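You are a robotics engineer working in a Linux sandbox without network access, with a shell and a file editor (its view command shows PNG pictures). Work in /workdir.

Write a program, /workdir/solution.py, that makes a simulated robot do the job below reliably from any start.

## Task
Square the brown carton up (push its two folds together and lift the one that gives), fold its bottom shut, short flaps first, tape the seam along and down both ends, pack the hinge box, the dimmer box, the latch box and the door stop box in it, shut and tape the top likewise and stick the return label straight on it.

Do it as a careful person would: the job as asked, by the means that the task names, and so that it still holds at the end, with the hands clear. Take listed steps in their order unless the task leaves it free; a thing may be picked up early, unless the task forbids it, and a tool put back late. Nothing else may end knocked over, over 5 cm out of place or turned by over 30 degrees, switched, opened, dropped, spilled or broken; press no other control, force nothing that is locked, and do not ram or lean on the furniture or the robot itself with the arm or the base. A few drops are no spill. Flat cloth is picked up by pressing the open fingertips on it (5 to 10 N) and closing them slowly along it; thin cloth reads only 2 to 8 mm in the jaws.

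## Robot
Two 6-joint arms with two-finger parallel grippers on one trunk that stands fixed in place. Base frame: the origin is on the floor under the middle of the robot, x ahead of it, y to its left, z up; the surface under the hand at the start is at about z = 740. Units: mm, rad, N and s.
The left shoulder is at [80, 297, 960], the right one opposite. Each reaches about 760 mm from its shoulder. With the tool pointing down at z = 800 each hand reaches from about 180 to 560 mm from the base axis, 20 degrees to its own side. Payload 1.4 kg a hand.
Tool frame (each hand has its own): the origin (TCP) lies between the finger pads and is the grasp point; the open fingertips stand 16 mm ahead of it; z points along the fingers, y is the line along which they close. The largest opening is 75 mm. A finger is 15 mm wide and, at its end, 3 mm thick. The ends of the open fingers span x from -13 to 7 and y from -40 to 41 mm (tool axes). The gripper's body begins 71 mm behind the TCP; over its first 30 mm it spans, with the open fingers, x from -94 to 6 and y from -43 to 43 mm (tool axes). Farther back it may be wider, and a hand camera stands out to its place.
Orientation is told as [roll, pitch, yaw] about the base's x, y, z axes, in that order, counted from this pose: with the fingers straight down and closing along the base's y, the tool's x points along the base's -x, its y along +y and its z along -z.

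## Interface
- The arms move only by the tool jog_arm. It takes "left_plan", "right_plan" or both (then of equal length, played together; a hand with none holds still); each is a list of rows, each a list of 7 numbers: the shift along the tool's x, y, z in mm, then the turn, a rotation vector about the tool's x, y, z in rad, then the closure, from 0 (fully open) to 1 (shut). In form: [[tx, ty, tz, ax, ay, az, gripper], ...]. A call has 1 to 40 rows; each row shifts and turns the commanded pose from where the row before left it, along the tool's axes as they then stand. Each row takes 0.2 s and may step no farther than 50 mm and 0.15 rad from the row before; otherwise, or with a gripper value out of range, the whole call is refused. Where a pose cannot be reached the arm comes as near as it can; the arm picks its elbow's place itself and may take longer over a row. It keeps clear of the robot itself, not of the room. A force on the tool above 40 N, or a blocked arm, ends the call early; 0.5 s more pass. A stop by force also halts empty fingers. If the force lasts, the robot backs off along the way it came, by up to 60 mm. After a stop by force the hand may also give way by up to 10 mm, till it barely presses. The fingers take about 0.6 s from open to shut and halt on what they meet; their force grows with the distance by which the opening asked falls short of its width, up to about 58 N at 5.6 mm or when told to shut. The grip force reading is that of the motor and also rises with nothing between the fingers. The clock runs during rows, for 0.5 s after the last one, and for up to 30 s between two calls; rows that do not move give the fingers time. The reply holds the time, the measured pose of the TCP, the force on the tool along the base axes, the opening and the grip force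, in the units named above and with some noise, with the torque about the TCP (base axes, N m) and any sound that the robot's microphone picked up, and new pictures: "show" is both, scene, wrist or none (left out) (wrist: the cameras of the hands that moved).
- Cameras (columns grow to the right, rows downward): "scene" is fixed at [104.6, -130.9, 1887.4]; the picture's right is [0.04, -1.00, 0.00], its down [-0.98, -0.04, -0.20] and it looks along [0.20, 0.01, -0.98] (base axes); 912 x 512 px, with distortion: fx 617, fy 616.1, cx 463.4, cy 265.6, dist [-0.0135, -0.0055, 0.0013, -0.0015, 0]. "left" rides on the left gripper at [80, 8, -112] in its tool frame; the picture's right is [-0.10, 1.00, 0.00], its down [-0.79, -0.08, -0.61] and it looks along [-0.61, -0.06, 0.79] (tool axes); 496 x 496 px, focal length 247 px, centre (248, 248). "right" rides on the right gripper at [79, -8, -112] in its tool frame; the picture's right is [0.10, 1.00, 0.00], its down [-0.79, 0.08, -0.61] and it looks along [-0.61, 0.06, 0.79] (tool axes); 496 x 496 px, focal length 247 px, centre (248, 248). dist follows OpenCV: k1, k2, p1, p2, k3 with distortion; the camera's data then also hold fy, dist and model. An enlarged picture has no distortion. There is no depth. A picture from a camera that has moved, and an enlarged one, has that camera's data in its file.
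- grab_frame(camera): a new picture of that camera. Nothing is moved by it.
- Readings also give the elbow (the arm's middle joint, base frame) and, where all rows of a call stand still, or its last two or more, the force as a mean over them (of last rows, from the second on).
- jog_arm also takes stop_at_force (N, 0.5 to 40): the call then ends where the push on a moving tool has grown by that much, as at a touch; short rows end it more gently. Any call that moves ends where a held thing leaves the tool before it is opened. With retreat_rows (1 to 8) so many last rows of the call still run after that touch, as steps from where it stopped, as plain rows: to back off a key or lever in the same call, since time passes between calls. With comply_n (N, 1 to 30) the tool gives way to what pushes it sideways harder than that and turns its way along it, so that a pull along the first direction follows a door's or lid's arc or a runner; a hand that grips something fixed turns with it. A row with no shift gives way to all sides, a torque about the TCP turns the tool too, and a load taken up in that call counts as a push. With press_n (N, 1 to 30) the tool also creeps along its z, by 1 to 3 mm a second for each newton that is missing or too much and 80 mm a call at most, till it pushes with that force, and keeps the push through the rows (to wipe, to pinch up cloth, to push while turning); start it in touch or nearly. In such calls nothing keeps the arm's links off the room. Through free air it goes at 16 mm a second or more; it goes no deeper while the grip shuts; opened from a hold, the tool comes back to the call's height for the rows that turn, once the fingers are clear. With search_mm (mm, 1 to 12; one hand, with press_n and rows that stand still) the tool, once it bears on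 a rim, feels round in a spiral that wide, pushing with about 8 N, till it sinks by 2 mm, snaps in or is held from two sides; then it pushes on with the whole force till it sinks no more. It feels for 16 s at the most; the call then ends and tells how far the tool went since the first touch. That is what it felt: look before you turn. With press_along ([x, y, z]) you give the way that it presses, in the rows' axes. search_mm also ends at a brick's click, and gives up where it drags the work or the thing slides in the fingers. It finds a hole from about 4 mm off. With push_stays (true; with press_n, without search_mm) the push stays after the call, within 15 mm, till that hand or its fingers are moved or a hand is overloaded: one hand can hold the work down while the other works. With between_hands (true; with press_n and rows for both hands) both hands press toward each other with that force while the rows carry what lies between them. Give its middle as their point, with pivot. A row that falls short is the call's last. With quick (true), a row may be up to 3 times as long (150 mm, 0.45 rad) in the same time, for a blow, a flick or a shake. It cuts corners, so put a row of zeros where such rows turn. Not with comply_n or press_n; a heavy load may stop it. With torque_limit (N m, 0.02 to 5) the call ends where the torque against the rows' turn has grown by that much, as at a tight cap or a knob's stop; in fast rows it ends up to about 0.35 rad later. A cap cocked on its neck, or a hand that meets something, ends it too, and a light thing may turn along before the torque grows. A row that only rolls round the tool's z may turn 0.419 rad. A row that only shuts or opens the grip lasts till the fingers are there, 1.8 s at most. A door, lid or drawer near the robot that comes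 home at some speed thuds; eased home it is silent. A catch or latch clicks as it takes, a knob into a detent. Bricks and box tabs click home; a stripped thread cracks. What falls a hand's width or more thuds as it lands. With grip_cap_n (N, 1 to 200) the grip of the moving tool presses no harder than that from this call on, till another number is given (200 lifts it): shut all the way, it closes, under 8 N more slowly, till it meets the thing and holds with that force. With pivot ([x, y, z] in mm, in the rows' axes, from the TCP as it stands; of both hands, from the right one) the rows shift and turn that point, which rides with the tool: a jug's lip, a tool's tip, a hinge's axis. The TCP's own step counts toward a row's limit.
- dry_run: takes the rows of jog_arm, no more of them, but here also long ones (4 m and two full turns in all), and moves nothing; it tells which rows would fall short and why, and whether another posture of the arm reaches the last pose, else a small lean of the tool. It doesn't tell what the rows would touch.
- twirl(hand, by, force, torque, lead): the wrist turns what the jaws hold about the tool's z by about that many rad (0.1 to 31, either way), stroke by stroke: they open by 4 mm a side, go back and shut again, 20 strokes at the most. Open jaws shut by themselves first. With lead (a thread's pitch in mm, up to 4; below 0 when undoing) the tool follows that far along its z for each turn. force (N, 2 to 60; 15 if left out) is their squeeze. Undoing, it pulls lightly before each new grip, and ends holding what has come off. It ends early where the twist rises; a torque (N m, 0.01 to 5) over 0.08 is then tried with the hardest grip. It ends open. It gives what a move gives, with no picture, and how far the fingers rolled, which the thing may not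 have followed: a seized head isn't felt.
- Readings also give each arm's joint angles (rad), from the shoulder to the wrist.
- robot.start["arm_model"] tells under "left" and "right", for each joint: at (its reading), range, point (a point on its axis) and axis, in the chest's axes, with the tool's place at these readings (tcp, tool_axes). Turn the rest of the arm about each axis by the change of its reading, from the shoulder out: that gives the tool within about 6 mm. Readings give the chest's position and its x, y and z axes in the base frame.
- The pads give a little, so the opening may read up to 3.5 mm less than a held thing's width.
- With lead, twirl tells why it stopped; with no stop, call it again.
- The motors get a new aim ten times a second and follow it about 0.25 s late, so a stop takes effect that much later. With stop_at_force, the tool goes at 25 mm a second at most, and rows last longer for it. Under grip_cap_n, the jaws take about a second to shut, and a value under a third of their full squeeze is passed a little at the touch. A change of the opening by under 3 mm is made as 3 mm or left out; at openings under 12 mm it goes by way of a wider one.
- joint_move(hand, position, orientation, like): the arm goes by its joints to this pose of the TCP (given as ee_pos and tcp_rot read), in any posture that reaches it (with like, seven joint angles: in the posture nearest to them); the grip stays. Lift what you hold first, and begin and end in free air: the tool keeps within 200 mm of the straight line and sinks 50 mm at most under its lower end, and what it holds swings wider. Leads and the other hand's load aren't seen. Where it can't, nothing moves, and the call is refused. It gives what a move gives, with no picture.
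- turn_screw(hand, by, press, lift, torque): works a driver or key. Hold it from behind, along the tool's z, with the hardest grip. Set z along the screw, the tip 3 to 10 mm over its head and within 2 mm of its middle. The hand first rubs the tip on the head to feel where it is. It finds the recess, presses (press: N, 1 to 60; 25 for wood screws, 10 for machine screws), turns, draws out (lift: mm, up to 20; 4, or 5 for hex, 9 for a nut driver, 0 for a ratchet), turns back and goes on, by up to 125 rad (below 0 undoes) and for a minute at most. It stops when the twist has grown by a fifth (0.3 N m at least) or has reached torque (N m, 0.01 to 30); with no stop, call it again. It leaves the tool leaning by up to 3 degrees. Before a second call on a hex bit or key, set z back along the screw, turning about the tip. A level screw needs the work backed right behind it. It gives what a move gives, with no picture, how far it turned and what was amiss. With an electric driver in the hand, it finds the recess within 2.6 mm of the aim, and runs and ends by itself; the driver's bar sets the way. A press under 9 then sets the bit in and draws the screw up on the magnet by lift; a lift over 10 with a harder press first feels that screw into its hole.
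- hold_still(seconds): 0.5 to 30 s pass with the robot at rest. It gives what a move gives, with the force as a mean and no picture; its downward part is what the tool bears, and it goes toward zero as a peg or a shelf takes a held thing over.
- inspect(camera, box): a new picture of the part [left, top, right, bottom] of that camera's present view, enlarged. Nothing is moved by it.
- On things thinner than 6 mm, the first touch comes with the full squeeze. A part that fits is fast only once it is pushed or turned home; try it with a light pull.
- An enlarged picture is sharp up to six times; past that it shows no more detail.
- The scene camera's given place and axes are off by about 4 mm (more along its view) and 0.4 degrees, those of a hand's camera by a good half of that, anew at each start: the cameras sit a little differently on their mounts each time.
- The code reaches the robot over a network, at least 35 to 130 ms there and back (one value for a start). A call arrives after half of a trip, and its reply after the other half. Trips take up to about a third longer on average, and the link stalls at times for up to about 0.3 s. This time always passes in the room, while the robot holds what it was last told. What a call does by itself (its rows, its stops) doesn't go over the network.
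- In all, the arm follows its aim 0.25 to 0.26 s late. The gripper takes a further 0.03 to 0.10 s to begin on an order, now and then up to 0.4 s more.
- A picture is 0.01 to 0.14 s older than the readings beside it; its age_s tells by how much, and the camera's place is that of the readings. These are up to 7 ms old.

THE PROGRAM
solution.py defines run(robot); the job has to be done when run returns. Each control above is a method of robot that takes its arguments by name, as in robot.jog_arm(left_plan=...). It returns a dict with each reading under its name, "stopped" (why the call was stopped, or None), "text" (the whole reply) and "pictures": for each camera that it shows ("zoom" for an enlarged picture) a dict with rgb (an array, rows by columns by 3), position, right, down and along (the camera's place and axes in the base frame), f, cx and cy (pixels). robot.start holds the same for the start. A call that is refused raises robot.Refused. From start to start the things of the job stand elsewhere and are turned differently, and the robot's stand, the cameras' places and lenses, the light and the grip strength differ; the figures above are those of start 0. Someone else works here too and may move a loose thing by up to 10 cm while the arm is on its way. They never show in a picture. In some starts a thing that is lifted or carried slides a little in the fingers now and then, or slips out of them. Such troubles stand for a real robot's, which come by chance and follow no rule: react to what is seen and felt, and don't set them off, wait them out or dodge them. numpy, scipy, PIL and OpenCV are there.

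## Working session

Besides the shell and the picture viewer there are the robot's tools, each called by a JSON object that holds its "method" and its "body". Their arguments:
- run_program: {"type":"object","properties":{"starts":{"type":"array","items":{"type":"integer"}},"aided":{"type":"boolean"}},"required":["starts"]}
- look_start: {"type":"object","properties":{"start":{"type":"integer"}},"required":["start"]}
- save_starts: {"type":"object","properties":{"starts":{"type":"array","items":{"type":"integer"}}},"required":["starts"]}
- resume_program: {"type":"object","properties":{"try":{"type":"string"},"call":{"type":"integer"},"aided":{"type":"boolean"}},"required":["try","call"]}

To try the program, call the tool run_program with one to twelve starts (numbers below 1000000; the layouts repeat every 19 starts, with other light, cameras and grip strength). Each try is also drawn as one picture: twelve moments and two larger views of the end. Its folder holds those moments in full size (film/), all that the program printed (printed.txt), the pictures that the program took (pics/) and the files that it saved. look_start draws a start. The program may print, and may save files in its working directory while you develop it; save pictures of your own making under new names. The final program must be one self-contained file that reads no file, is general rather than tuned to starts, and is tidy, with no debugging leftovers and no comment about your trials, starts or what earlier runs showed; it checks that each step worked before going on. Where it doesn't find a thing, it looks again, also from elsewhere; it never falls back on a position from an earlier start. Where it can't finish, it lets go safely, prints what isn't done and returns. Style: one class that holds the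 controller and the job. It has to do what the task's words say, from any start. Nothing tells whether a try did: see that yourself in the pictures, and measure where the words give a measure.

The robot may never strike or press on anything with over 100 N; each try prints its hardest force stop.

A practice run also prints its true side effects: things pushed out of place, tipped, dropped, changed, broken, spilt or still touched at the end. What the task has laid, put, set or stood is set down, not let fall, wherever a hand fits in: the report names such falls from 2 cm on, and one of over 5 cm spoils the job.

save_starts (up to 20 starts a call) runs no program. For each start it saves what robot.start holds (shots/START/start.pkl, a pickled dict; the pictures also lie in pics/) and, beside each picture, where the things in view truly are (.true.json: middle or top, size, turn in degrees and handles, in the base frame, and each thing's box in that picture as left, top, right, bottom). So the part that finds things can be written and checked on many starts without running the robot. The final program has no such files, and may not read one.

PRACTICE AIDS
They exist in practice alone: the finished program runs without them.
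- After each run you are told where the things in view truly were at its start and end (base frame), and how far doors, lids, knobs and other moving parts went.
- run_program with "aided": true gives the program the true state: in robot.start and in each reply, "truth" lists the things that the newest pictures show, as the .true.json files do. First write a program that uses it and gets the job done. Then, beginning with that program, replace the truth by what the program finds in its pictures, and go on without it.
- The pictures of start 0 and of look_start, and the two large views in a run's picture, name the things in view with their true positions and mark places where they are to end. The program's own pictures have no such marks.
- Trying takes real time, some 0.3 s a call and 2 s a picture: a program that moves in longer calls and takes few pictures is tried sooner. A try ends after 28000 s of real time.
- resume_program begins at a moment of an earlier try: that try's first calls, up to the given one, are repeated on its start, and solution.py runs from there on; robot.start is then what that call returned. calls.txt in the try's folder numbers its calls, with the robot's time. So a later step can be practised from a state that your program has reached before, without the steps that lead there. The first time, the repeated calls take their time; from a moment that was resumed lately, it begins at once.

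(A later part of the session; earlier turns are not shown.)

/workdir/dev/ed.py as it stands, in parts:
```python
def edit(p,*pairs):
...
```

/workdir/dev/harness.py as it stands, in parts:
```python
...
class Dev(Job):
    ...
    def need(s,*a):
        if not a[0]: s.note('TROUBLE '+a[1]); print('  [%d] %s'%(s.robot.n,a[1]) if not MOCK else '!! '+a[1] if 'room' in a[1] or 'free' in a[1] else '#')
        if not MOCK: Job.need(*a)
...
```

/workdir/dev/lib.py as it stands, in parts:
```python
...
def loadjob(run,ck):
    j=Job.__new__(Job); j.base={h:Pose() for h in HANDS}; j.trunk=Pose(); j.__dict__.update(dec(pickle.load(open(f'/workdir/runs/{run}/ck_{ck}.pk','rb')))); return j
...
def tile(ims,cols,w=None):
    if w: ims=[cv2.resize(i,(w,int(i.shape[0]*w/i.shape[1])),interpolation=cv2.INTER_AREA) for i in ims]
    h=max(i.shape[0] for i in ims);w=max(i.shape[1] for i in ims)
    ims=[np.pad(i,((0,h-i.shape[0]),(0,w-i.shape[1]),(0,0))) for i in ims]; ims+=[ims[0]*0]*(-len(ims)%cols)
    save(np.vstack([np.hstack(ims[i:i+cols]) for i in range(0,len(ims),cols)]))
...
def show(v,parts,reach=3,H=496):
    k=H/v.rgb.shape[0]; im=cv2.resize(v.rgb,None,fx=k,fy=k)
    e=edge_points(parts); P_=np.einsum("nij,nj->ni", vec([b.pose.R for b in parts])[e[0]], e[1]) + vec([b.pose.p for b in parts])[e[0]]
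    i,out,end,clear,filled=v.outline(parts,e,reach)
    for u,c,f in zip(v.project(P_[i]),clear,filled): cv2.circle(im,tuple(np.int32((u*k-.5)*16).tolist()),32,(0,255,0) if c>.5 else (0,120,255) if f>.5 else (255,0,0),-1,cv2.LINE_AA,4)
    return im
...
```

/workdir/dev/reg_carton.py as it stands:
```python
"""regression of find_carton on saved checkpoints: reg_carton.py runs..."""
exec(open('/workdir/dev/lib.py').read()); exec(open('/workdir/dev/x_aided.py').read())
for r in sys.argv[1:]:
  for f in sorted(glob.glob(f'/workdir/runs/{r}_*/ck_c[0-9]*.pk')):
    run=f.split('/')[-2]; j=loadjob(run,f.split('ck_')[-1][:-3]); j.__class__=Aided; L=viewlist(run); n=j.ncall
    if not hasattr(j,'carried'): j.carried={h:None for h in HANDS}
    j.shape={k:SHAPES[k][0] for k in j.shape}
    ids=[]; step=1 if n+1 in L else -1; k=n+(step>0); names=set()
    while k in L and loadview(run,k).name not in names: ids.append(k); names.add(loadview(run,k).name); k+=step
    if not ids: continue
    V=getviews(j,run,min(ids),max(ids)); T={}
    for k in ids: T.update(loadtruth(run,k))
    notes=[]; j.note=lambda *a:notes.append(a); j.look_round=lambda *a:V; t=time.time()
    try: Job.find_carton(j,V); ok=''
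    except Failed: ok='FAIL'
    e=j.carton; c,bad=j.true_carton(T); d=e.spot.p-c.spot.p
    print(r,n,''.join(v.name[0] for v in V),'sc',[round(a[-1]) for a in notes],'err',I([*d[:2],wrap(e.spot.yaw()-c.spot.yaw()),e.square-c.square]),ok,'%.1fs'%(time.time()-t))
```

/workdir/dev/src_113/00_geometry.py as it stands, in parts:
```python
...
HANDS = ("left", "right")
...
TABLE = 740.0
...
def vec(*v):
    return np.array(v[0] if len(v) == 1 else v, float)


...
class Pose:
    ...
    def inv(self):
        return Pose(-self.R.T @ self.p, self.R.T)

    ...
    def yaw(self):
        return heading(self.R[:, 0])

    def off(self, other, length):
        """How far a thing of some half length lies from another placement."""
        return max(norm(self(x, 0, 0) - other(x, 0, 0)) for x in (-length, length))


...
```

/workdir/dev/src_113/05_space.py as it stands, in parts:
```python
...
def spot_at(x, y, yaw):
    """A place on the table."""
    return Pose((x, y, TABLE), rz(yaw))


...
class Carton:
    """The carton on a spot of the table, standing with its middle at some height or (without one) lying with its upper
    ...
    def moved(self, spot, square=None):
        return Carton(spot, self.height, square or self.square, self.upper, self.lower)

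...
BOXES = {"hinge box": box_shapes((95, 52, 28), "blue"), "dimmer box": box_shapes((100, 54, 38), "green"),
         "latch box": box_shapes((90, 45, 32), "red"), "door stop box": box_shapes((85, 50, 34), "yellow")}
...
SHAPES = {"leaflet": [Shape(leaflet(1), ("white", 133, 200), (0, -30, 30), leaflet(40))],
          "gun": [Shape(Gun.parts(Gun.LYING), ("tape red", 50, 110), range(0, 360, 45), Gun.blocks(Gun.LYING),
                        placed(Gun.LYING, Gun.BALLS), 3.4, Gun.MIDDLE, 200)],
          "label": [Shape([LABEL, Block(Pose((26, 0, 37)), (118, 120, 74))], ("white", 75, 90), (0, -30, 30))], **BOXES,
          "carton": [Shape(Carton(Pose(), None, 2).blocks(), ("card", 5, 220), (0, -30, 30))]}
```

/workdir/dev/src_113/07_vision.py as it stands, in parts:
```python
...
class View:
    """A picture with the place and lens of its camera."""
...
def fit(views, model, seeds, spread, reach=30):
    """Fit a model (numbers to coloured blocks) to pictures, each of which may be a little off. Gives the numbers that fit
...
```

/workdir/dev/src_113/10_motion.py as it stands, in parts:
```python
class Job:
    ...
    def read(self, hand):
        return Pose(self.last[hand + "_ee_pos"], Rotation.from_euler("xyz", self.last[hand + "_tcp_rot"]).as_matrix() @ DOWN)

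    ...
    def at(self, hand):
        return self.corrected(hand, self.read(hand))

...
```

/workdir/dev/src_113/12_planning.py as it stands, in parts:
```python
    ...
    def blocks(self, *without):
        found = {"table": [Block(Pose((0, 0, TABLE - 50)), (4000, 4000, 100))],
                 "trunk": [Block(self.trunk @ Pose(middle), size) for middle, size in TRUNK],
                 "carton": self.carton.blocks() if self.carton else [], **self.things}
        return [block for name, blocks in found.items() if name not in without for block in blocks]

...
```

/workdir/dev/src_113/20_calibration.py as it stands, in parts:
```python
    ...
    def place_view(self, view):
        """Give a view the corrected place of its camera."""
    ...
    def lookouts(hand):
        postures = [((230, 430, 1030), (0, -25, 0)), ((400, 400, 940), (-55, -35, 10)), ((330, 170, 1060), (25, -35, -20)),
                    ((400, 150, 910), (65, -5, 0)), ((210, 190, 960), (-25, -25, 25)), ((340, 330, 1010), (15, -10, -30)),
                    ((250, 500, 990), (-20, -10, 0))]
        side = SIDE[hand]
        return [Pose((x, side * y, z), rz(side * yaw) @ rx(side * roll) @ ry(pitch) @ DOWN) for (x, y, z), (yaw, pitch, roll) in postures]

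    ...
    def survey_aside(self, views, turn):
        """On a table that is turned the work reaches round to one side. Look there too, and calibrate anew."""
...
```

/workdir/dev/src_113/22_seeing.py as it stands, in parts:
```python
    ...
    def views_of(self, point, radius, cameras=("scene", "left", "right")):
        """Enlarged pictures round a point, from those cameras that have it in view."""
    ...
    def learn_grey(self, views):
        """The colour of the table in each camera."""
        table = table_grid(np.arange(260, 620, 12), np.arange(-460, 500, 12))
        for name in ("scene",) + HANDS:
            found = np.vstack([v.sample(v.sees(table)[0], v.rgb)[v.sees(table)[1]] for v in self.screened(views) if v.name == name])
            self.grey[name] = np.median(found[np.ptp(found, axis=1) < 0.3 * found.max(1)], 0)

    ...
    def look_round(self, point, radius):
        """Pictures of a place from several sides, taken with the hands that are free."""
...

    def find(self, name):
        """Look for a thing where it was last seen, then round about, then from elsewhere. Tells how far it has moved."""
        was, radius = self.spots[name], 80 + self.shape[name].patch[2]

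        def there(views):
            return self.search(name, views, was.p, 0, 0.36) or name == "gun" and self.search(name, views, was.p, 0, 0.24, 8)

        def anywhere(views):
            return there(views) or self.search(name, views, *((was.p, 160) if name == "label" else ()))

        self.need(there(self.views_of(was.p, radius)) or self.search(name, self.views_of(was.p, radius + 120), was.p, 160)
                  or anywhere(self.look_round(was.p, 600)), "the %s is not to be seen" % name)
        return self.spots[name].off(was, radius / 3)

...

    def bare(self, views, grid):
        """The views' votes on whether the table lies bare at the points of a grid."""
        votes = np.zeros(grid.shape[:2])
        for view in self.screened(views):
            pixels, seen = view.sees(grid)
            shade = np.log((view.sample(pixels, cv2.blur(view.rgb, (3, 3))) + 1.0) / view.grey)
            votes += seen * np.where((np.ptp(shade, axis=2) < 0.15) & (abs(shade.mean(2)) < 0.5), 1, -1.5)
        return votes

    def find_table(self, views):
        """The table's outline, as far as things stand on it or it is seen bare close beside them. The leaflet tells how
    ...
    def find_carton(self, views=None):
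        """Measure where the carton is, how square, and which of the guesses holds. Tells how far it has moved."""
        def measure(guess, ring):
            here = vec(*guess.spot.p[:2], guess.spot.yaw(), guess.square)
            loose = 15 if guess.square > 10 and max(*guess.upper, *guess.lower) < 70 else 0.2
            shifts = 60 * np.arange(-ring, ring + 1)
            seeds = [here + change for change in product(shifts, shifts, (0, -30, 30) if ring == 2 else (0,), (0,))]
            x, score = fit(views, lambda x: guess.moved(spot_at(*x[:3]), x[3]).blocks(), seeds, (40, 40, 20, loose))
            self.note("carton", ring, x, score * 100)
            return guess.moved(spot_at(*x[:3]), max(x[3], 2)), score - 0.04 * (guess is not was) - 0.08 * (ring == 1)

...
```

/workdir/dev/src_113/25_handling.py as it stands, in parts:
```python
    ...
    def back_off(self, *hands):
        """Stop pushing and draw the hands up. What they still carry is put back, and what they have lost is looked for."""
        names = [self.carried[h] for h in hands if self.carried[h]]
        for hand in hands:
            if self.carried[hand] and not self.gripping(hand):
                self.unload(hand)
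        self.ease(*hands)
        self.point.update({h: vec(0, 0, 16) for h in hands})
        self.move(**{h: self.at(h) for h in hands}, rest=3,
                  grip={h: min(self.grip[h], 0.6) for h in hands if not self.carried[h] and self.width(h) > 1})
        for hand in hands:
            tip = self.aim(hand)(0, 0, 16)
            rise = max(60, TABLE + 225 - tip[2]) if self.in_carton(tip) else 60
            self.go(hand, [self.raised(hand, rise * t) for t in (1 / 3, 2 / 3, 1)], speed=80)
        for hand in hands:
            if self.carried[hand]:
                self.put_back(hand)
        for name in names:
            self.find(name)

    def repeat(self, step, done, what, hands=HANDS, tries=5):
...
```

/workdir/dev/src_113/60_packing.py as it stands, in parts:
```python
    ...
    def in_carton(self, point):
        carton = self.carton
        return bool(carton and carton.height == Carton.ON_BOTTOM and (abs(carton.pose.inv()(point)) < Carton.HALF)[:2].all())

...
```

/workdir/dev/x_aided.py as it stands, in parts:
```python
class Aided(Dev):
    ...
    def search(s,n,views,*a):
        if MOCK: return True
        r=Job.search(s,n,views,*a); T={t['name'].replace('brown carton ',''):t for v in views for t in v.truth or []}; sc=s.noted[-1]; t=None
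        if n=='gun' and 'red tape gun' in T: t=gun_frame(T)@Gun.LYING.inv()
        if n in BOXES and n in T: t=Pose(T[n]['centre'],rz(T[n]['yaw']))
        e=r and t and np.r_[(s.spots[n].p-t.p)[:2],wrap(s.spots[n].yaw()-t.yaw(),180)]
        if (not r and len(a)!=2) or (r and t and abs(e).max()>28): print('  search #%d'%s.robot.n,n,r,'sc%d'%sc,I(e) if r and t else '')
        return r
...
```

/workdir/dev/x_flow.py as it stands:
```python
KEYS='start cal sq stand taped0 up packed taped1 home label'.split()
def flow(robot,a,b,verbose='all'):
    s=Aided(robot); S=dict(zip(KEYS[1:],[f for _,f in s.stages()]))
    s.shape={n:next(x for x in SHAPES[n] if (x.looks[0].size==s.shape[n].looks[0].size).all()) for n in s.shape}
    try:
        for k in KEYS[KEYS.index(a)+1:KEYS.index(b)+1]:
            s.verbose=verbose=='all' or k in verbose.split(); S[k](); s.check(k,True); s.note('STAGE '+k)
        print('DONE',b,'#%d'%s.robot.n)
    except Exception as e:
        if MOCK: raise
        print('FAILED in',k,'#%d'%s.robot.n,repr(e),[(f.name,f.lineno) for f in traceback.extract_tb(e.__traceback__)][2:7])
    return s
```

View /tmp/m.png

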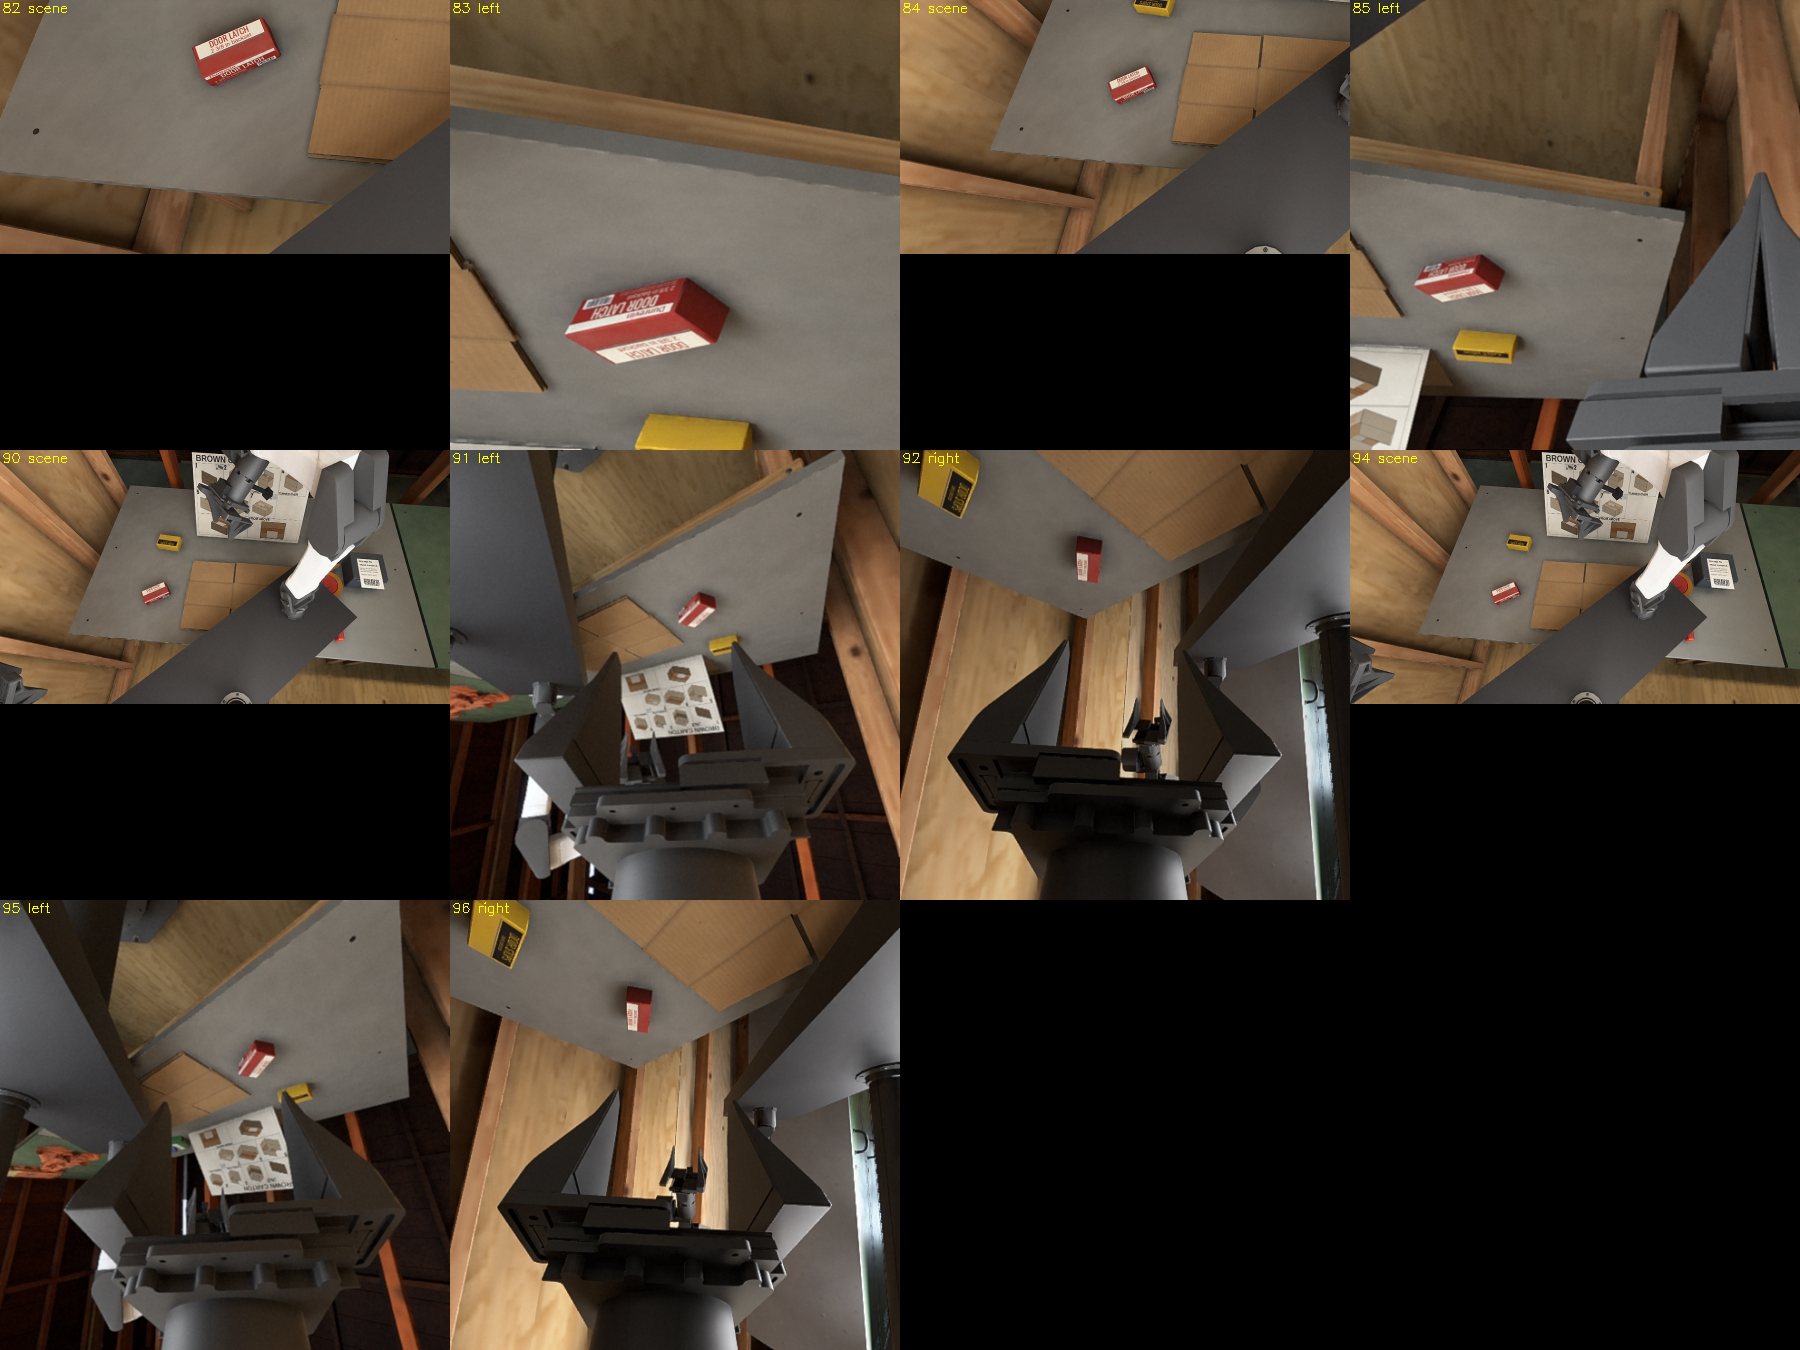

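```bash
cd /workdir && cat runs/114_start1063/pics/347_zoom.json | tr -d ' \n' | cut -c1-600; echo; sed -n '/def look(self/,/def watch/p' dev/banked_114.py | head -60; sed -n '/def watch/,/^    # ----/p' dev/banked_114.py | head -40
```

```text
{"position":[2.4,-38.0,1483.0],"right":[-0.6173,-0.7868,0.0],"down":[-0.7119,0.5586,-0.4256],"along":[0.3349,-0.2627,-0.9049],"f":676.1,"cx":741.1,"cy":303.0,"age_s":0.045}

    def look(self, camera, box=None):
        if box is None:
            picture = self.call("grab_frame", camera=camera)["pictures"][camera]
        else:
            picture = self.call("inspect", camera=camera, box=[int(v) for v in box])["pictures"]["zoom"]
        view = self.place_view(View(camera, picture))
        view.hands = {h: (self.read(h), self.width(h)) for h in HANDS}
        if camera != "scene":
            view.strain += norm(self.aim(camera).push[:3]) / 5
        return view

    @staticmethod
    def features(view):
        """SIFT features of a picture and of slanted copies of it, so that far-apart views match."""
        gray = cv2.cvtColor(view.rgb, cv2.COLOR_RGB2GRAY)
        mask = np.full(gray.shape, 255, np.uint8)
        if view.name != "scene":
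            outline = [(240, 200), (258, 200), (330, 315), (405, 340), (405, 420), (355, 496), (140, 496), (90, 420),
                       (90, 340), (168, 315)]
            cv2.fillPoly(mask, [np.int32(outline * view.size / 496)], 0)
        sift = cv2.SIFT_create(nfeatures=900 if view.name != "scene" else 2000, contrastThreshold=0.015)
        places, marks = [np.zeros((0, 2))], [np.zeros((0, 128), np.float32)]
        for squeeze, angle in ((1, 0), (1.8, 0), (1.8, 45), (1.8, 90), (1.8, 135)):
            M = 1.3 * np.diag([1 / squeeze, 1]) @ rz(angle)[:2, :2]
            corners = vec([(0, 0), (1, 0), (0, 1), (1, 1)]) * view.size @ M.T
            warp, size = np.c_[M, -corners.min(0)], tuple(int(v) for v in np.ptp(corners, axis=0))
            keys, marked = sift.detectAndCompute(cv2.warpAffine(gray, warp, size, flags=cv2.INTER_CUBIC),
                                                 cv2.erode(cv2.warpAffine(mask, warp, size), np.ones((9, 9))))
            if keys:
                places.append((vec([k.pt for k in keys]) - 0.25 - warp[:, 2]) @ np.linalg.inv(M).T + 0.5)
                marks.append(np.sqrt(marked / marked.sum(1, keepdims=True)))
        return np.vstack(places), np.vstack(marks)

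    def match_views(self, views):
        """Pairs of rays that meet in one point: both views' numbers and both rays."""
        found = [self.features(v) for v in views]
        pairs = []
        for i, (places_i, marks_i) in enumerate(found):
            for j, (places_j, marks_j) in enumerate(found[:i]):
                if views[i].name == views[j].name == "scene" or min(len(places_i), len(places_j)) < 20:
                    continue
                likeness = marks_i @ marks_j.T
                best = likeness.argmax(1)
                top = likeness[np.arange(len(best)), best]
                keep = np.flatnonzero((top > 0.88) & (top >= likeness.max(0)[best]))
                elsewhere = np.abs(places_j[None] - places_j[best[keep]][:, None]).max(2) > 5
                second = np.where(elsewhere, likeness[keep], 0).max(1)
                keep = keep[1 - top[keep] < 0.56 * (1 - second)]
                if len(keep) >= 8:
                    pairs.append(np.c_[np.tile([i, j], (len(keep), 1)), views[i].rays(places_i[keep]),
                                       views[j].rays(places_j[best[keep]])])
        if not pairs:
            raise Failed("the cameras see nothing in common")
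        pairs = np.vstack(pairs)
        return pairs[:, 0].astype(int), pairs[:, 1].astype(int), pairs[:, 2:5], pairs[:, 5:8]

    def set_errors(self, x):
        """Take the errors of the arms and cameras from rows of six numbers. The program's frame is level and square to the shoulders."""
        errors = [Pose(row[3:], rot(row[:3])) for row in x]
        self.offset, self.lens_error = dict(zip(HANDS, x.copy())), dict(zip((*HANDS, "scene"), errors[4:]))
    def watch(self, hand, point, turn=0, facing=None):
        """Take a hand out of the way, with its camera turned to a point: from the side that a wall is facing, or else so
        that the scene camera sees the point too."""
        side, eye = SIDE[hand], self.scene.pose.p
        sight = [Block(Pose(point + t * (eye - point), axes(eye - point, x=(1, 0, 0))), (330 * (1 - t), 330 * (1 - t), 150)) for t in (0.1, 0.25, 0.4, 0.55)]
        blocks, other = self.blocks(), self.balls(OTHER[hand])

        def pose(height, azimuth, radius, roll):
            wrist = vec(60, 300 * side, height) + rz(side * (azimuth + turn)) @ vec(radius, 0, 0)
            aim = unit(point - wrist)
            return Pose(wrist, pointing(heading(aim), -np.degrees(np.arcsin(aim[2])), side * roll)) @ Pose((44, 0, 166))

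        def rating(goal, beat):
            if self.rate(hand, [goal], blocks, 75, other, enough=40, beat=5) <= 5 or distance(self.balls(hand, goal, 75), blocks) < 30:
                return -900.0
            return distance(self.balls(hand, goal, 75), sight) if facing is None else unit((goal @ self.mount[hand]).p - point) @ facing - 0.45

        places = ((1170, 1110), (5, 25, -15, 50), (250, 320, 200)) if facing is None else ((1100, 1030), (0, 12), (300, 450, 520, 550))
        goal, found = self.best((pose(*o) for o in product(*places, (0, 45, -45))), rating, 0)
        if found > -900 and norm(goal.p - self.aim(hand).p) > 25:
            self.travel(hand, goal, 75)

    # ---- cameras and self-calibration
```

```bash
cd /workdir && cat > dev/replay.py <<'E'
exec(open('/workdir/dev/lib.py').read())
def triple(j,run,n,w):
    V=[]
    for k,c in enumerate(('scene','left','right')):
        f=glob.glob(f'/workdir/runs/{run}/pics/{n+k:03d}_*.json')[0]; p=json.load(open(f)); p['rgb']=cv2.imread(f[:-4]+'png')[...,::-1].copy(); V.append(j.place_view(View(c,p)))
    H={h:(v.told@j.mount[h].inv(),w) for h,v in zip(HANDS,V[1:])}
    for v in V: v.hands=H
    return V
if __name__=='__main__':
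  ims=[]
  for s,ns,g in (('1063',(341,347,355,360,369,374),(432,-35,-15)),('1013',(213,219,227,233),(450,15,0))):
    j=loadjob('115_start'+s,'found'); j.note=lambda *a:print('   ',a[1],np.round(a[2],1),round(a[3]))
    for b in BOXES: j.things[b]=[]
    j.things['gun']=[]
    j.carton=Carton(spot_at(*g),Carton.ON_FLAPS,75); j.guesses=[]
    for i,n in enumerate(ns):
        V=triple(j,'114_start'+s,n,(75,55)[i%2]); print(s,n,round(j.find_carton(V),1))
        if i<2: ims+=[show(v,j.carton.blocks(),H=380) for v in V]
  tile(ims,3)
E
python3 dev/replay.py
```

```text
    0 [446.4 -39.5 -15.   73.5] 75Traceback (most recent call last):
  File "/workdir/dev/replay.py", line 17, in <module>
    V=triple(j,'114_start'+s,n,(75,55)[i%2]); print(s,n,round(j.find_carton(V),1))
                                                              ~~~~~~~~~~~~~^^^
  File "<string>", line 1275, in find_carton
  File "<string>", line 2229, in put_carton
  File "<string>", line 2225, in packed
  File "<string>", line 2222, in loose
  File "<string>", line 2222, in <lambda>
AttributeError: 'Job' object has no attribute 'packer'. Did you mean: 'packed'?
```

View /tmp/m.png

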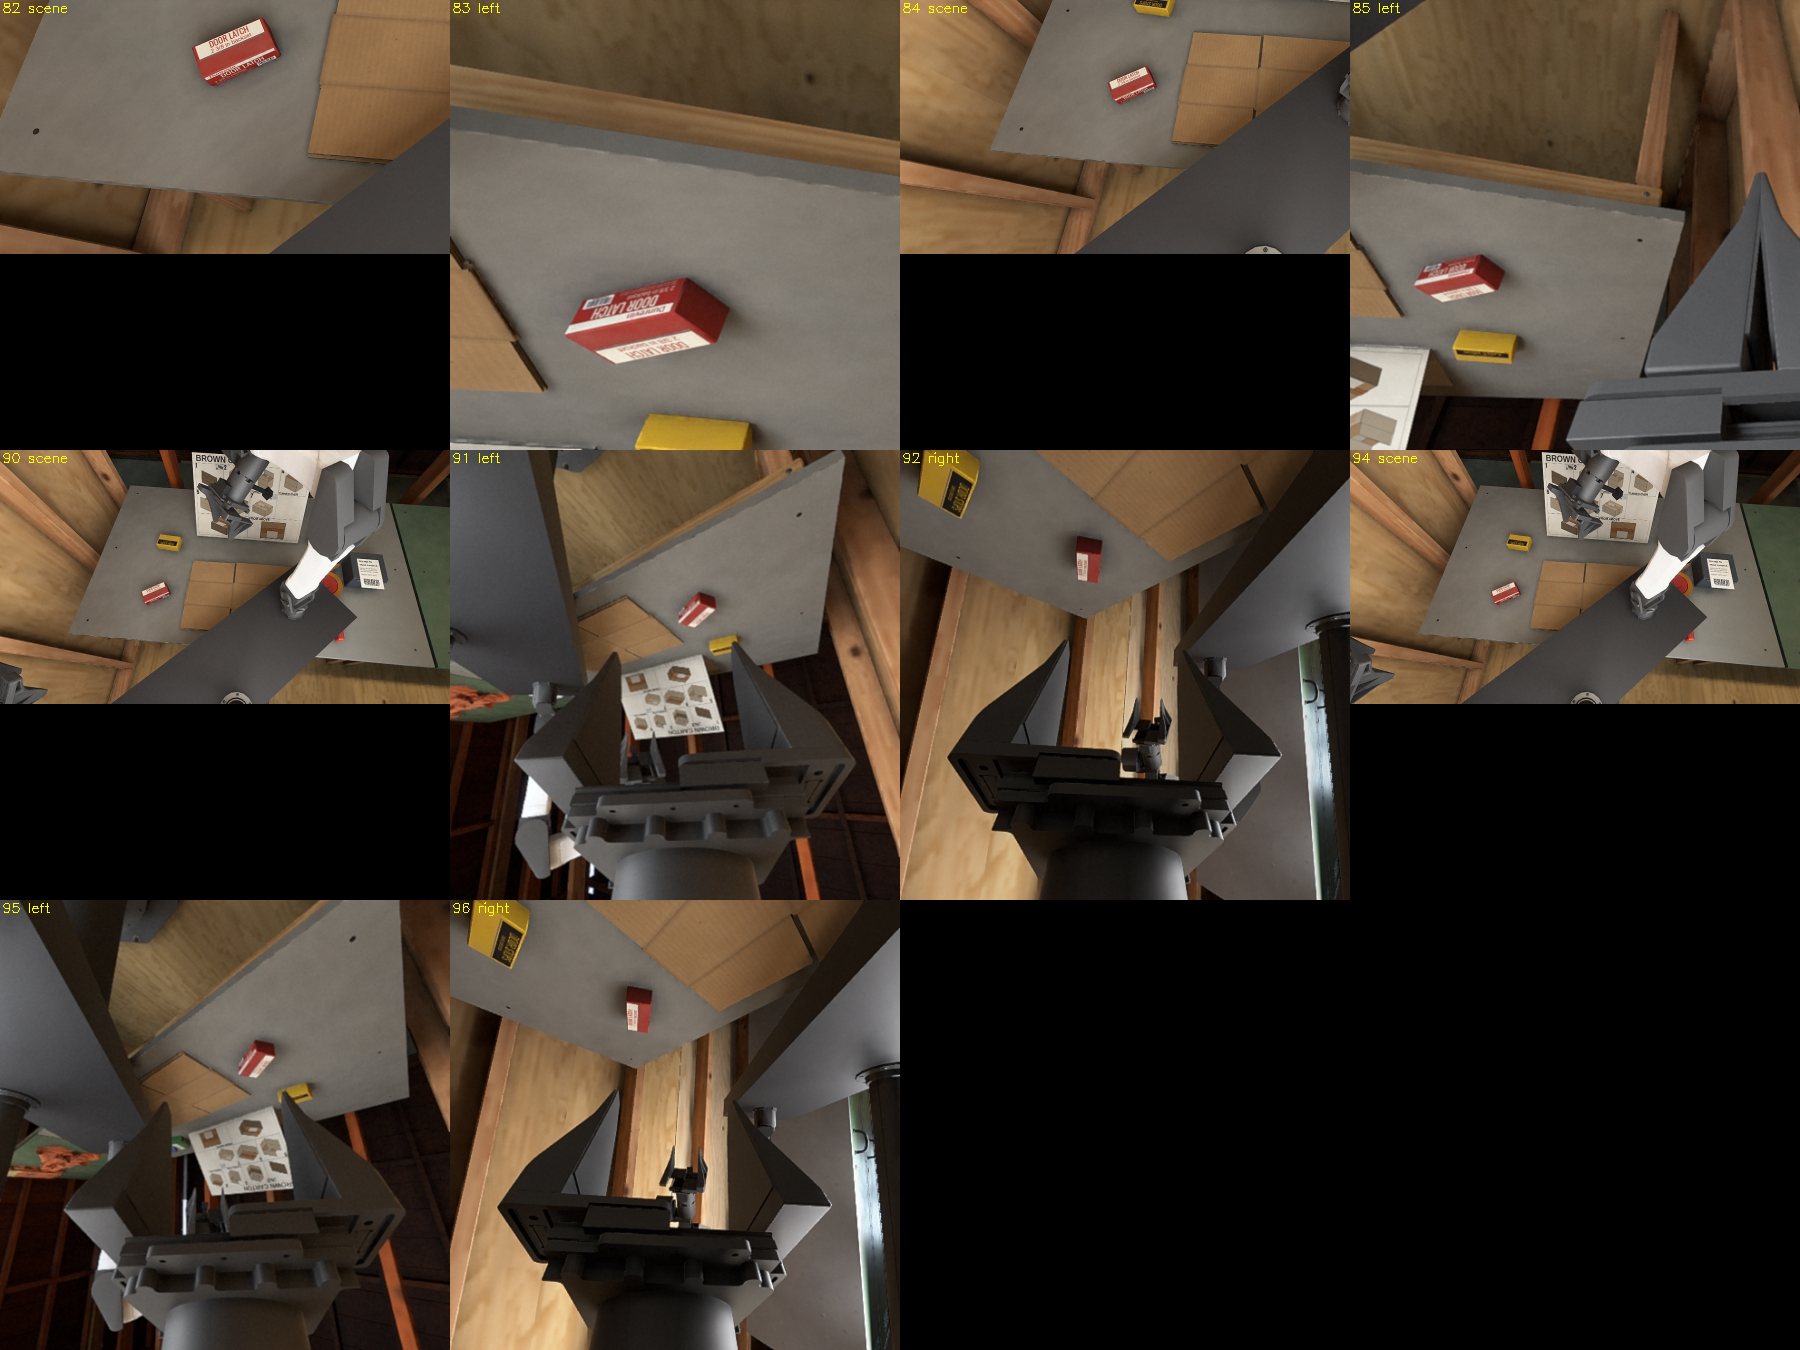

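```bash
cd /workdir && sed -i "s/    j.things\['gun'\]=\[\]/    j.things['gun']=[]; j.packer='left'/" dev/replay.py && python3 dev/replay.py
```

```text
    0 [446.4 -39.5 -15.   73.5] 75
1063 341 15.1
    0 [451.9 -32.8 -18.9  72.8] 53
    1 [447.4 -41.  -14.8  73.6] 75
1063 347 2.0
    0 [445.6 -39.7 -14.5  73.2] 72
1063 355 2.5
    0 [452.1 -33.6 -19.2  73.1] 55
    1 [452.9 -45.2 -14.9  74.3] 69
1063 360 9.4
    0 [445.6 -39.5 -14.7  73.2] 73
1063 369 9.4
    0 [451.8 -33.5 -18.9  73.2] 53
    1 [451.6 -33.6 -18.8  73.2] 54
1063 374 15.4
    0 [458.2  12.1  -4.4  74.6] 69
1013 213 13.1
    0 [460.1  21.9  -7.6  72.1] 47
    1 [459.9  21.9  -7.5  72.2] 47
1013 219 15.6
    0 [458.4  13.1  -4.1  74.3] 70
1013 227 15.0
    0 [460.4  23.1  -8.   71.7] 45
    1 [459.1  12.4  -4.2  75. ] 69
1013 233 1.2
```

View /tmp/m.png

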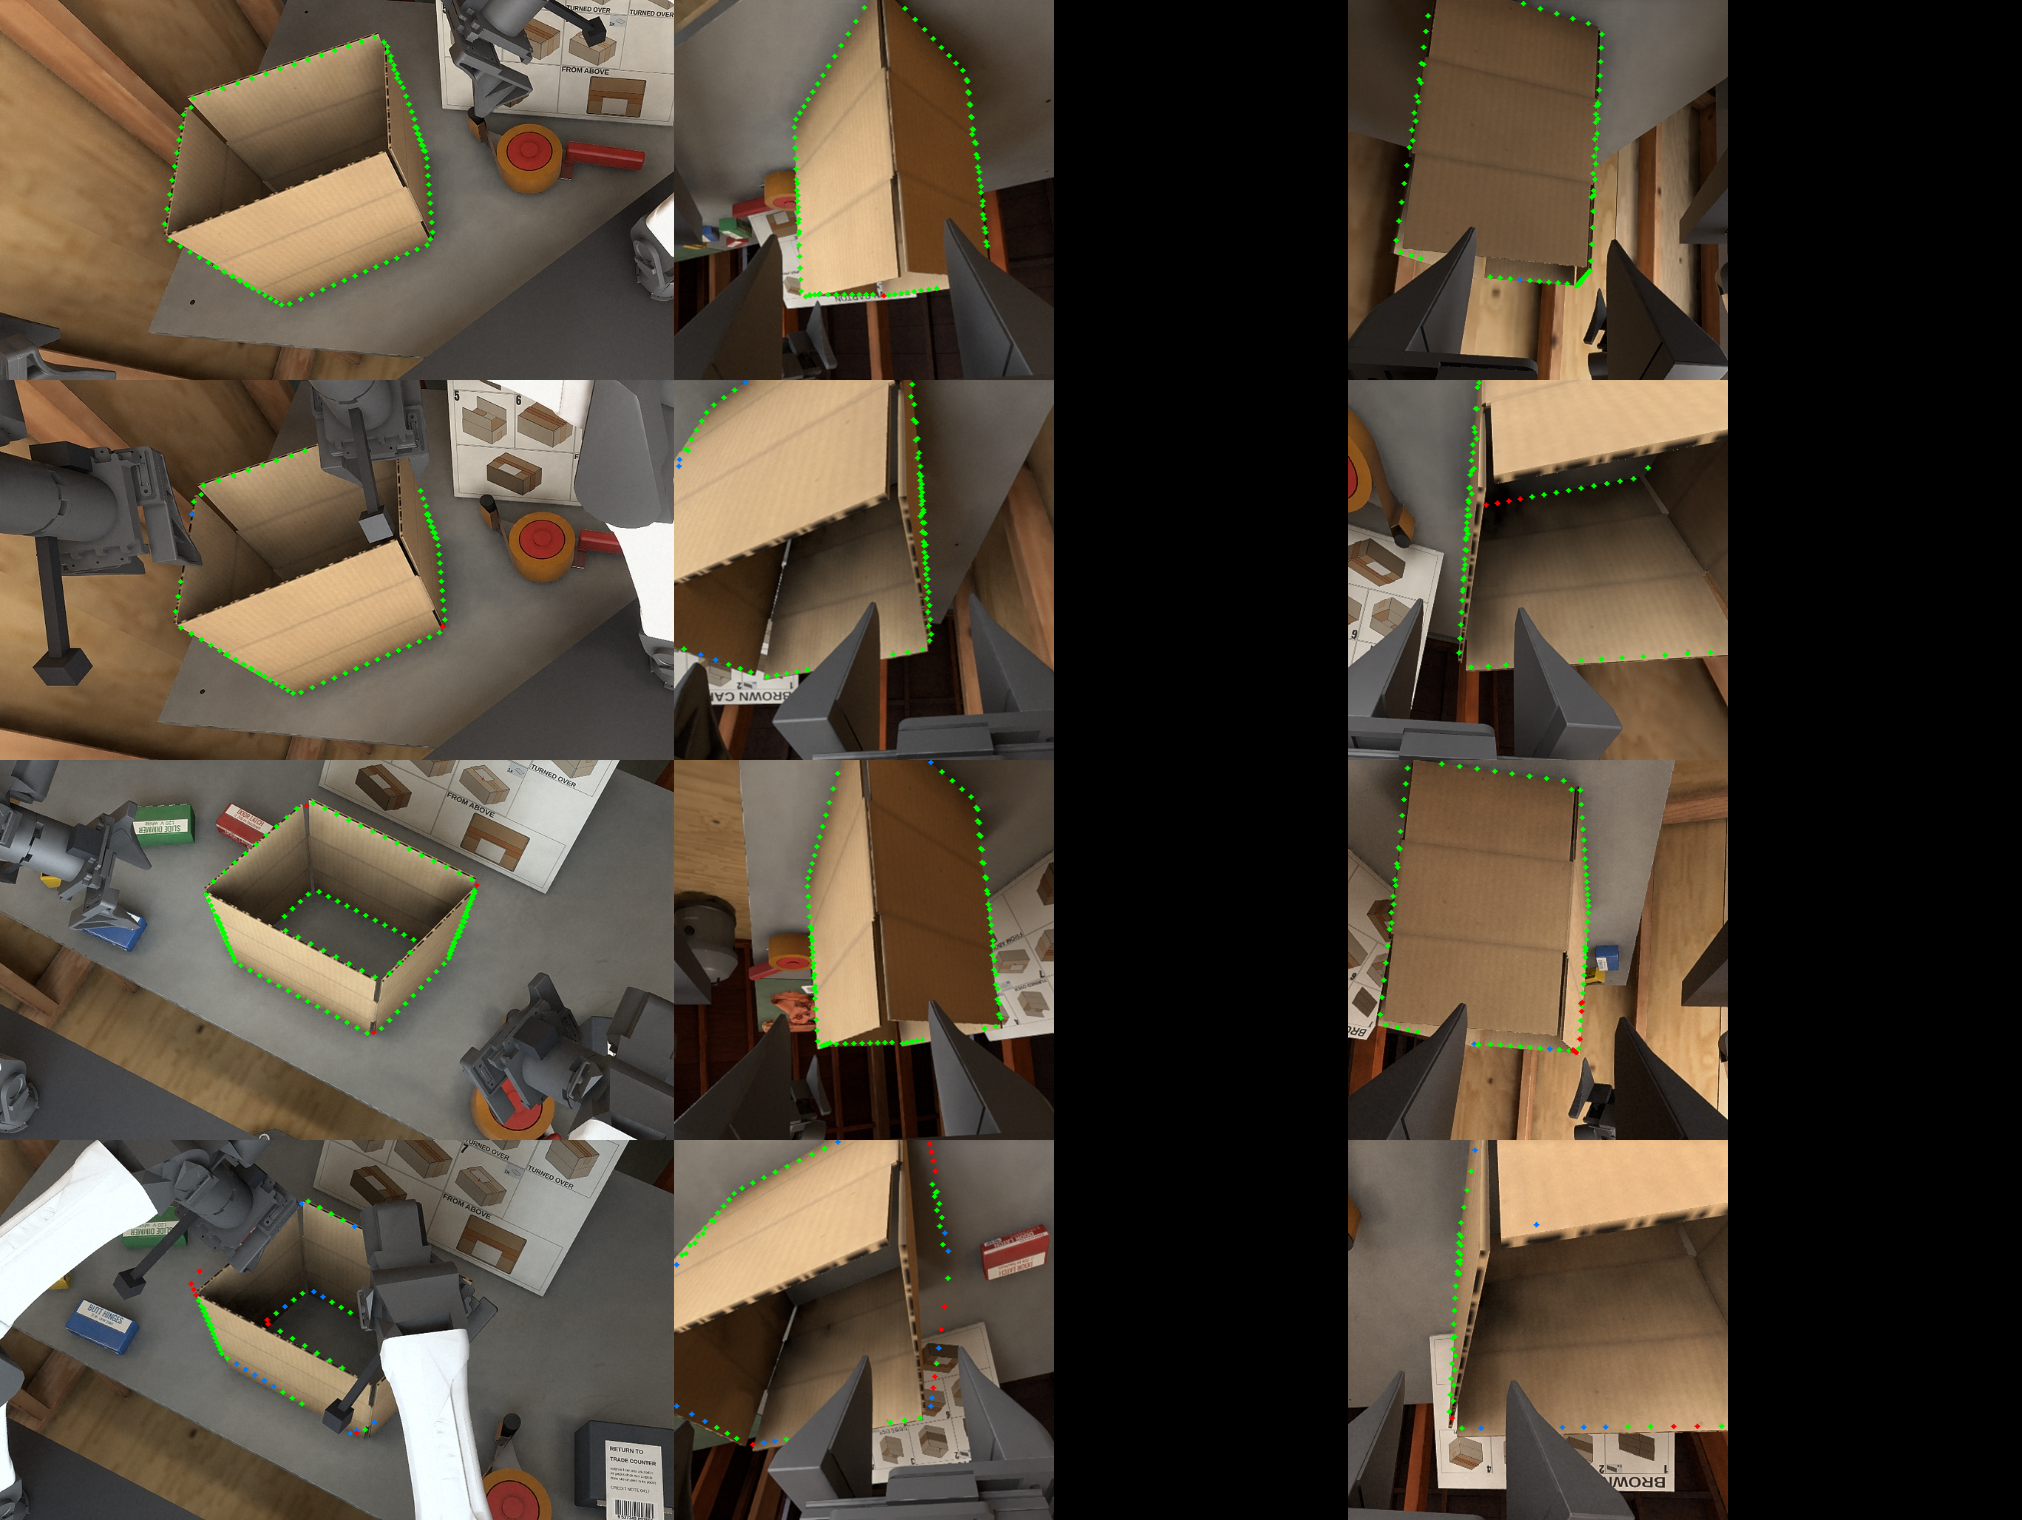

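```bash
cd /workdir && (timeout 500 python3 dev/reg_carton.py 113 108 102 > /tmp/reg_old.txt 2>&1; wc -l /tmp/reg_old.txt; tail -2 /tmp/reg_old.txt) && python3 - <<'E'
exec(open('/workdir/dev/ed.py').read())
edit('22',
("""            x, score = fit(views, lambda x: guess.moved(spot_at(*x[:3]), x[3]).blocks(), seeds, (40, 40, 20, loose))
""","""            x, score = max((fit(views, lambda x: guess.moved(spot_at(*x[:3]), x[3]).blocks(), seeds, (40, 40, 20, loose), reach)
                            for reach in ((30,) if ring else (30, 9))), key=lambda f: f[1])
"""),
(('    def find(self, name):','    def bare('),'''    def lookouts(self):
        """Places along the table, from the leaflet if it has been seen."""
        return [self.spots.get("leaflet", spot_at(720, 0, 0))(-270, y, 0) for y in (-330, 330, 0)]

    def find(self, name, *likely):
        """Look for a thing where it was last seen and round about, then from elsewhere: at likely places and all along the
        table. Tells how far it has moved."""
        was, radius = self.spots[name], 80 + self.shape[name].patch[2]

        def there(views):
            return self.search(name, views, was.p, 0, 0.36) or name == "gun" and self.search(name, views, was.p, 0, 0.24, 8)

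        def look_again(place):
            views = self.look_round(place, 600)
            areas = [(was.p, 160)] if name == "label" else [(place, 340, 0.45), ()]
            return there(views) or any(self.search(name, views, *area) for area in areas)

        places = [*likely, was.p] + ([] if name == "label" or self.in_carton(was.p) else self.lookouts())
        self.need(there(self.views_of(was.p, radius)) or self.search(name, self.views_of(was.p, radius + 120), was.p, 160)
                  or any(map(look_again, places)), "the %s is not to be seen" % name)
        return self.spots[name].off(was, radius / 3)

    def find_all(self, views):
        def look_again(name, place):
            views.extend(self.look_round(place, 600))
            return self.search(name, views, place, 340) or self.search(name, views)

        self.learn_grey(views)
        if self.search("leaflet", views) and abs(self.spots["leaflet"].yaw()) > 22:
            self.survey_aside(views, self.spots["leaflet"].yaw())
        for name in SHAPES:
            self.need(self.search(name, views) or any(look_again(name, place) for place in self.lookouts()), "the %s is not to be seen" % name)
        self.find_table(views)

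'''))
edit('25',
("""        names = [self.carried[h] for h in hands if self.carried[h]]
""","""        under = {self.carried[h]: vec(*self.at(h).p[:2], TABLE) for h in hands if self.carried[h]}
"""),
("""        for name in names:
            self.find(name)
""","""        for name, place in under.items():
            self.find(name, place)
"""))
E
diff <(cat dev/src_113/22*) src/22* | head -80; python3 dev/replay.py; grep -n "def find" dev/x_aided.py dev/x_flow.py dev/mock.py dev/harness.py; grep -n least_squares src/* dev/harness.py dev/x_*.py dev/lib.py dev/mock.py; grep -n "rooms" src/70*; grep -n "grasp, room" -A1 src/50*; grep -n "def rating(goal, beat)" src/*
```

```text
484 /tmp/reg_old.txt
102 210 slr sc [84] err (5,-19,-3,0)  0.3s
102 240 slr sc [83, 25, 23, 25] err (4,-19,-3,0)  0.6s
104,105c104,110
<     def find(self, name):
<         """Look for a thing where it was last seen, then round about, then from elsewhere. Tells how far it has moved."""
---
>     def lookouts(self):
>         """Places along the table, from the leaflet if it has been seen."""
>         return [self.spots.get("leaflet", spot_at(720, 0, 0))(-270, y, 0) for y in (-330, 330, 0)]
> 
>     def find(self, name, *likely):
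>         """Look for a thing where it was last seen and round about, then from elsewhere: at likely places and all along the
>         table. Tells how far it has moved."""
111,112c116,119
<         def anywhere(views):
<             return there(views) or self.search(name, views, *((was.p, 160) if name == "label" else ()))
---
>         def look_again(place):
>             views = self.look_round(place, 600)
>             areas = [(was.p, 160)] if name == "label" else [(place, 340, 0.45), ()]
>             return there(views) or any(self.search(name, views, *area) for area in areas)
113a121
>         places = [*likely, was.p] + ([] if name == "label" or self.in_carton(was.p) else self.lookouts())
115c123
<                   or anywhere(self.look_round(was.p, 600)), "the %s is not to be seen" % name)
---
>                   or any(map(look_again, places)), "the %s is not to be seen" % name)
127,128c135
<             places = [self.spots.get("leaflet", spot_at(720, 0, 0))(-270, y, 0) for y in (-330, 330, 0)]
<             self.need(self.search(name, views) or any(look_again(name, place) for place in places), "the %s is not to be seen" % name)
---
>             self.need(self.search(name, views) or any(look_again(name, place) for place in self.lookouts()), "the %s is not to be seen" % name)
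160c167,168
<             x, score = fit(views, lambda x: guess.moved(spot_at(*x[:3]), x[3]).blocks(), seeds, (40, 40, 20, loose))
---
>             x, score = max((fit(views, lambda x: guess.moved(spot_at(*x[:3]), x[3]).blocks(), seeds, (40, 40, 20, loose), reach)
>                             for reach in ((30,) if ring else (30, 9))), key=lambda f: f[1])
    0 [446.4 -39.5 -15.   73.5] 75
1063 341 15.1
    0 [447.5 -41.  -14.8  73.6] 74
1063 347 2.0
    0 [445.6 -39.7 -14.5  73.2] 73
1063 355 2.5
    0 [447.6 -41.7 -14.7  73.7] 74
1063 360 3.0
    0 [445.6 -39.5 -14.7  73.2] 73
1063 369 3.0
    0 [447.3 -42.1 -14.4  73.3] 69
1063 374 3.3
    0 [458.1  12.2  -4.4  74.6] 70
1013 213 13.1
    0 [459.3  13.1  -4.5  74.7] 70
1013 219 1.7
    0 [458.4  13.2  -4.2  74.3] 70
1013 227 1.1
    0 [459.2  12.9  -4.4  74.8] 70
1013 233 1.0
dev/x_aided.py:21:    def find_carton(s,*a,**k):
dev/x_aided.py:31:    def find(s,n):
dev/x_aided.py:48:    def find_all(s,views): Job.find_all(s,views); s.check('found',True)
dev/x_aided.py:51:    def find_held(s,h):
dev/x_aided.py:57:    def find_seam(s):
src/00_geometry.py:8:from scipy.optimize import least_squares
dev/x_aided.py:20:        o=least_squares(res,[*c.spot.p[:2],c.spot.yaw()]); return Carton(spot_at(*o.x),c.height,sq,up,lo),np.abs(o.fun).max()
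57:        (hold, (steep, dip, style), rooms), room = self.best(plans, lambda plan, _: min(plan[2]), 5)
58:        self.note("label", steep, dip, style, rooms)
34:                grasp, room = self.gun_grasp(handy, spot)
35-                self.note("grasp", Gun.GRASPS.index(grasp), room)
src/12_planning.py:149:        def rating(goal, beat):
```

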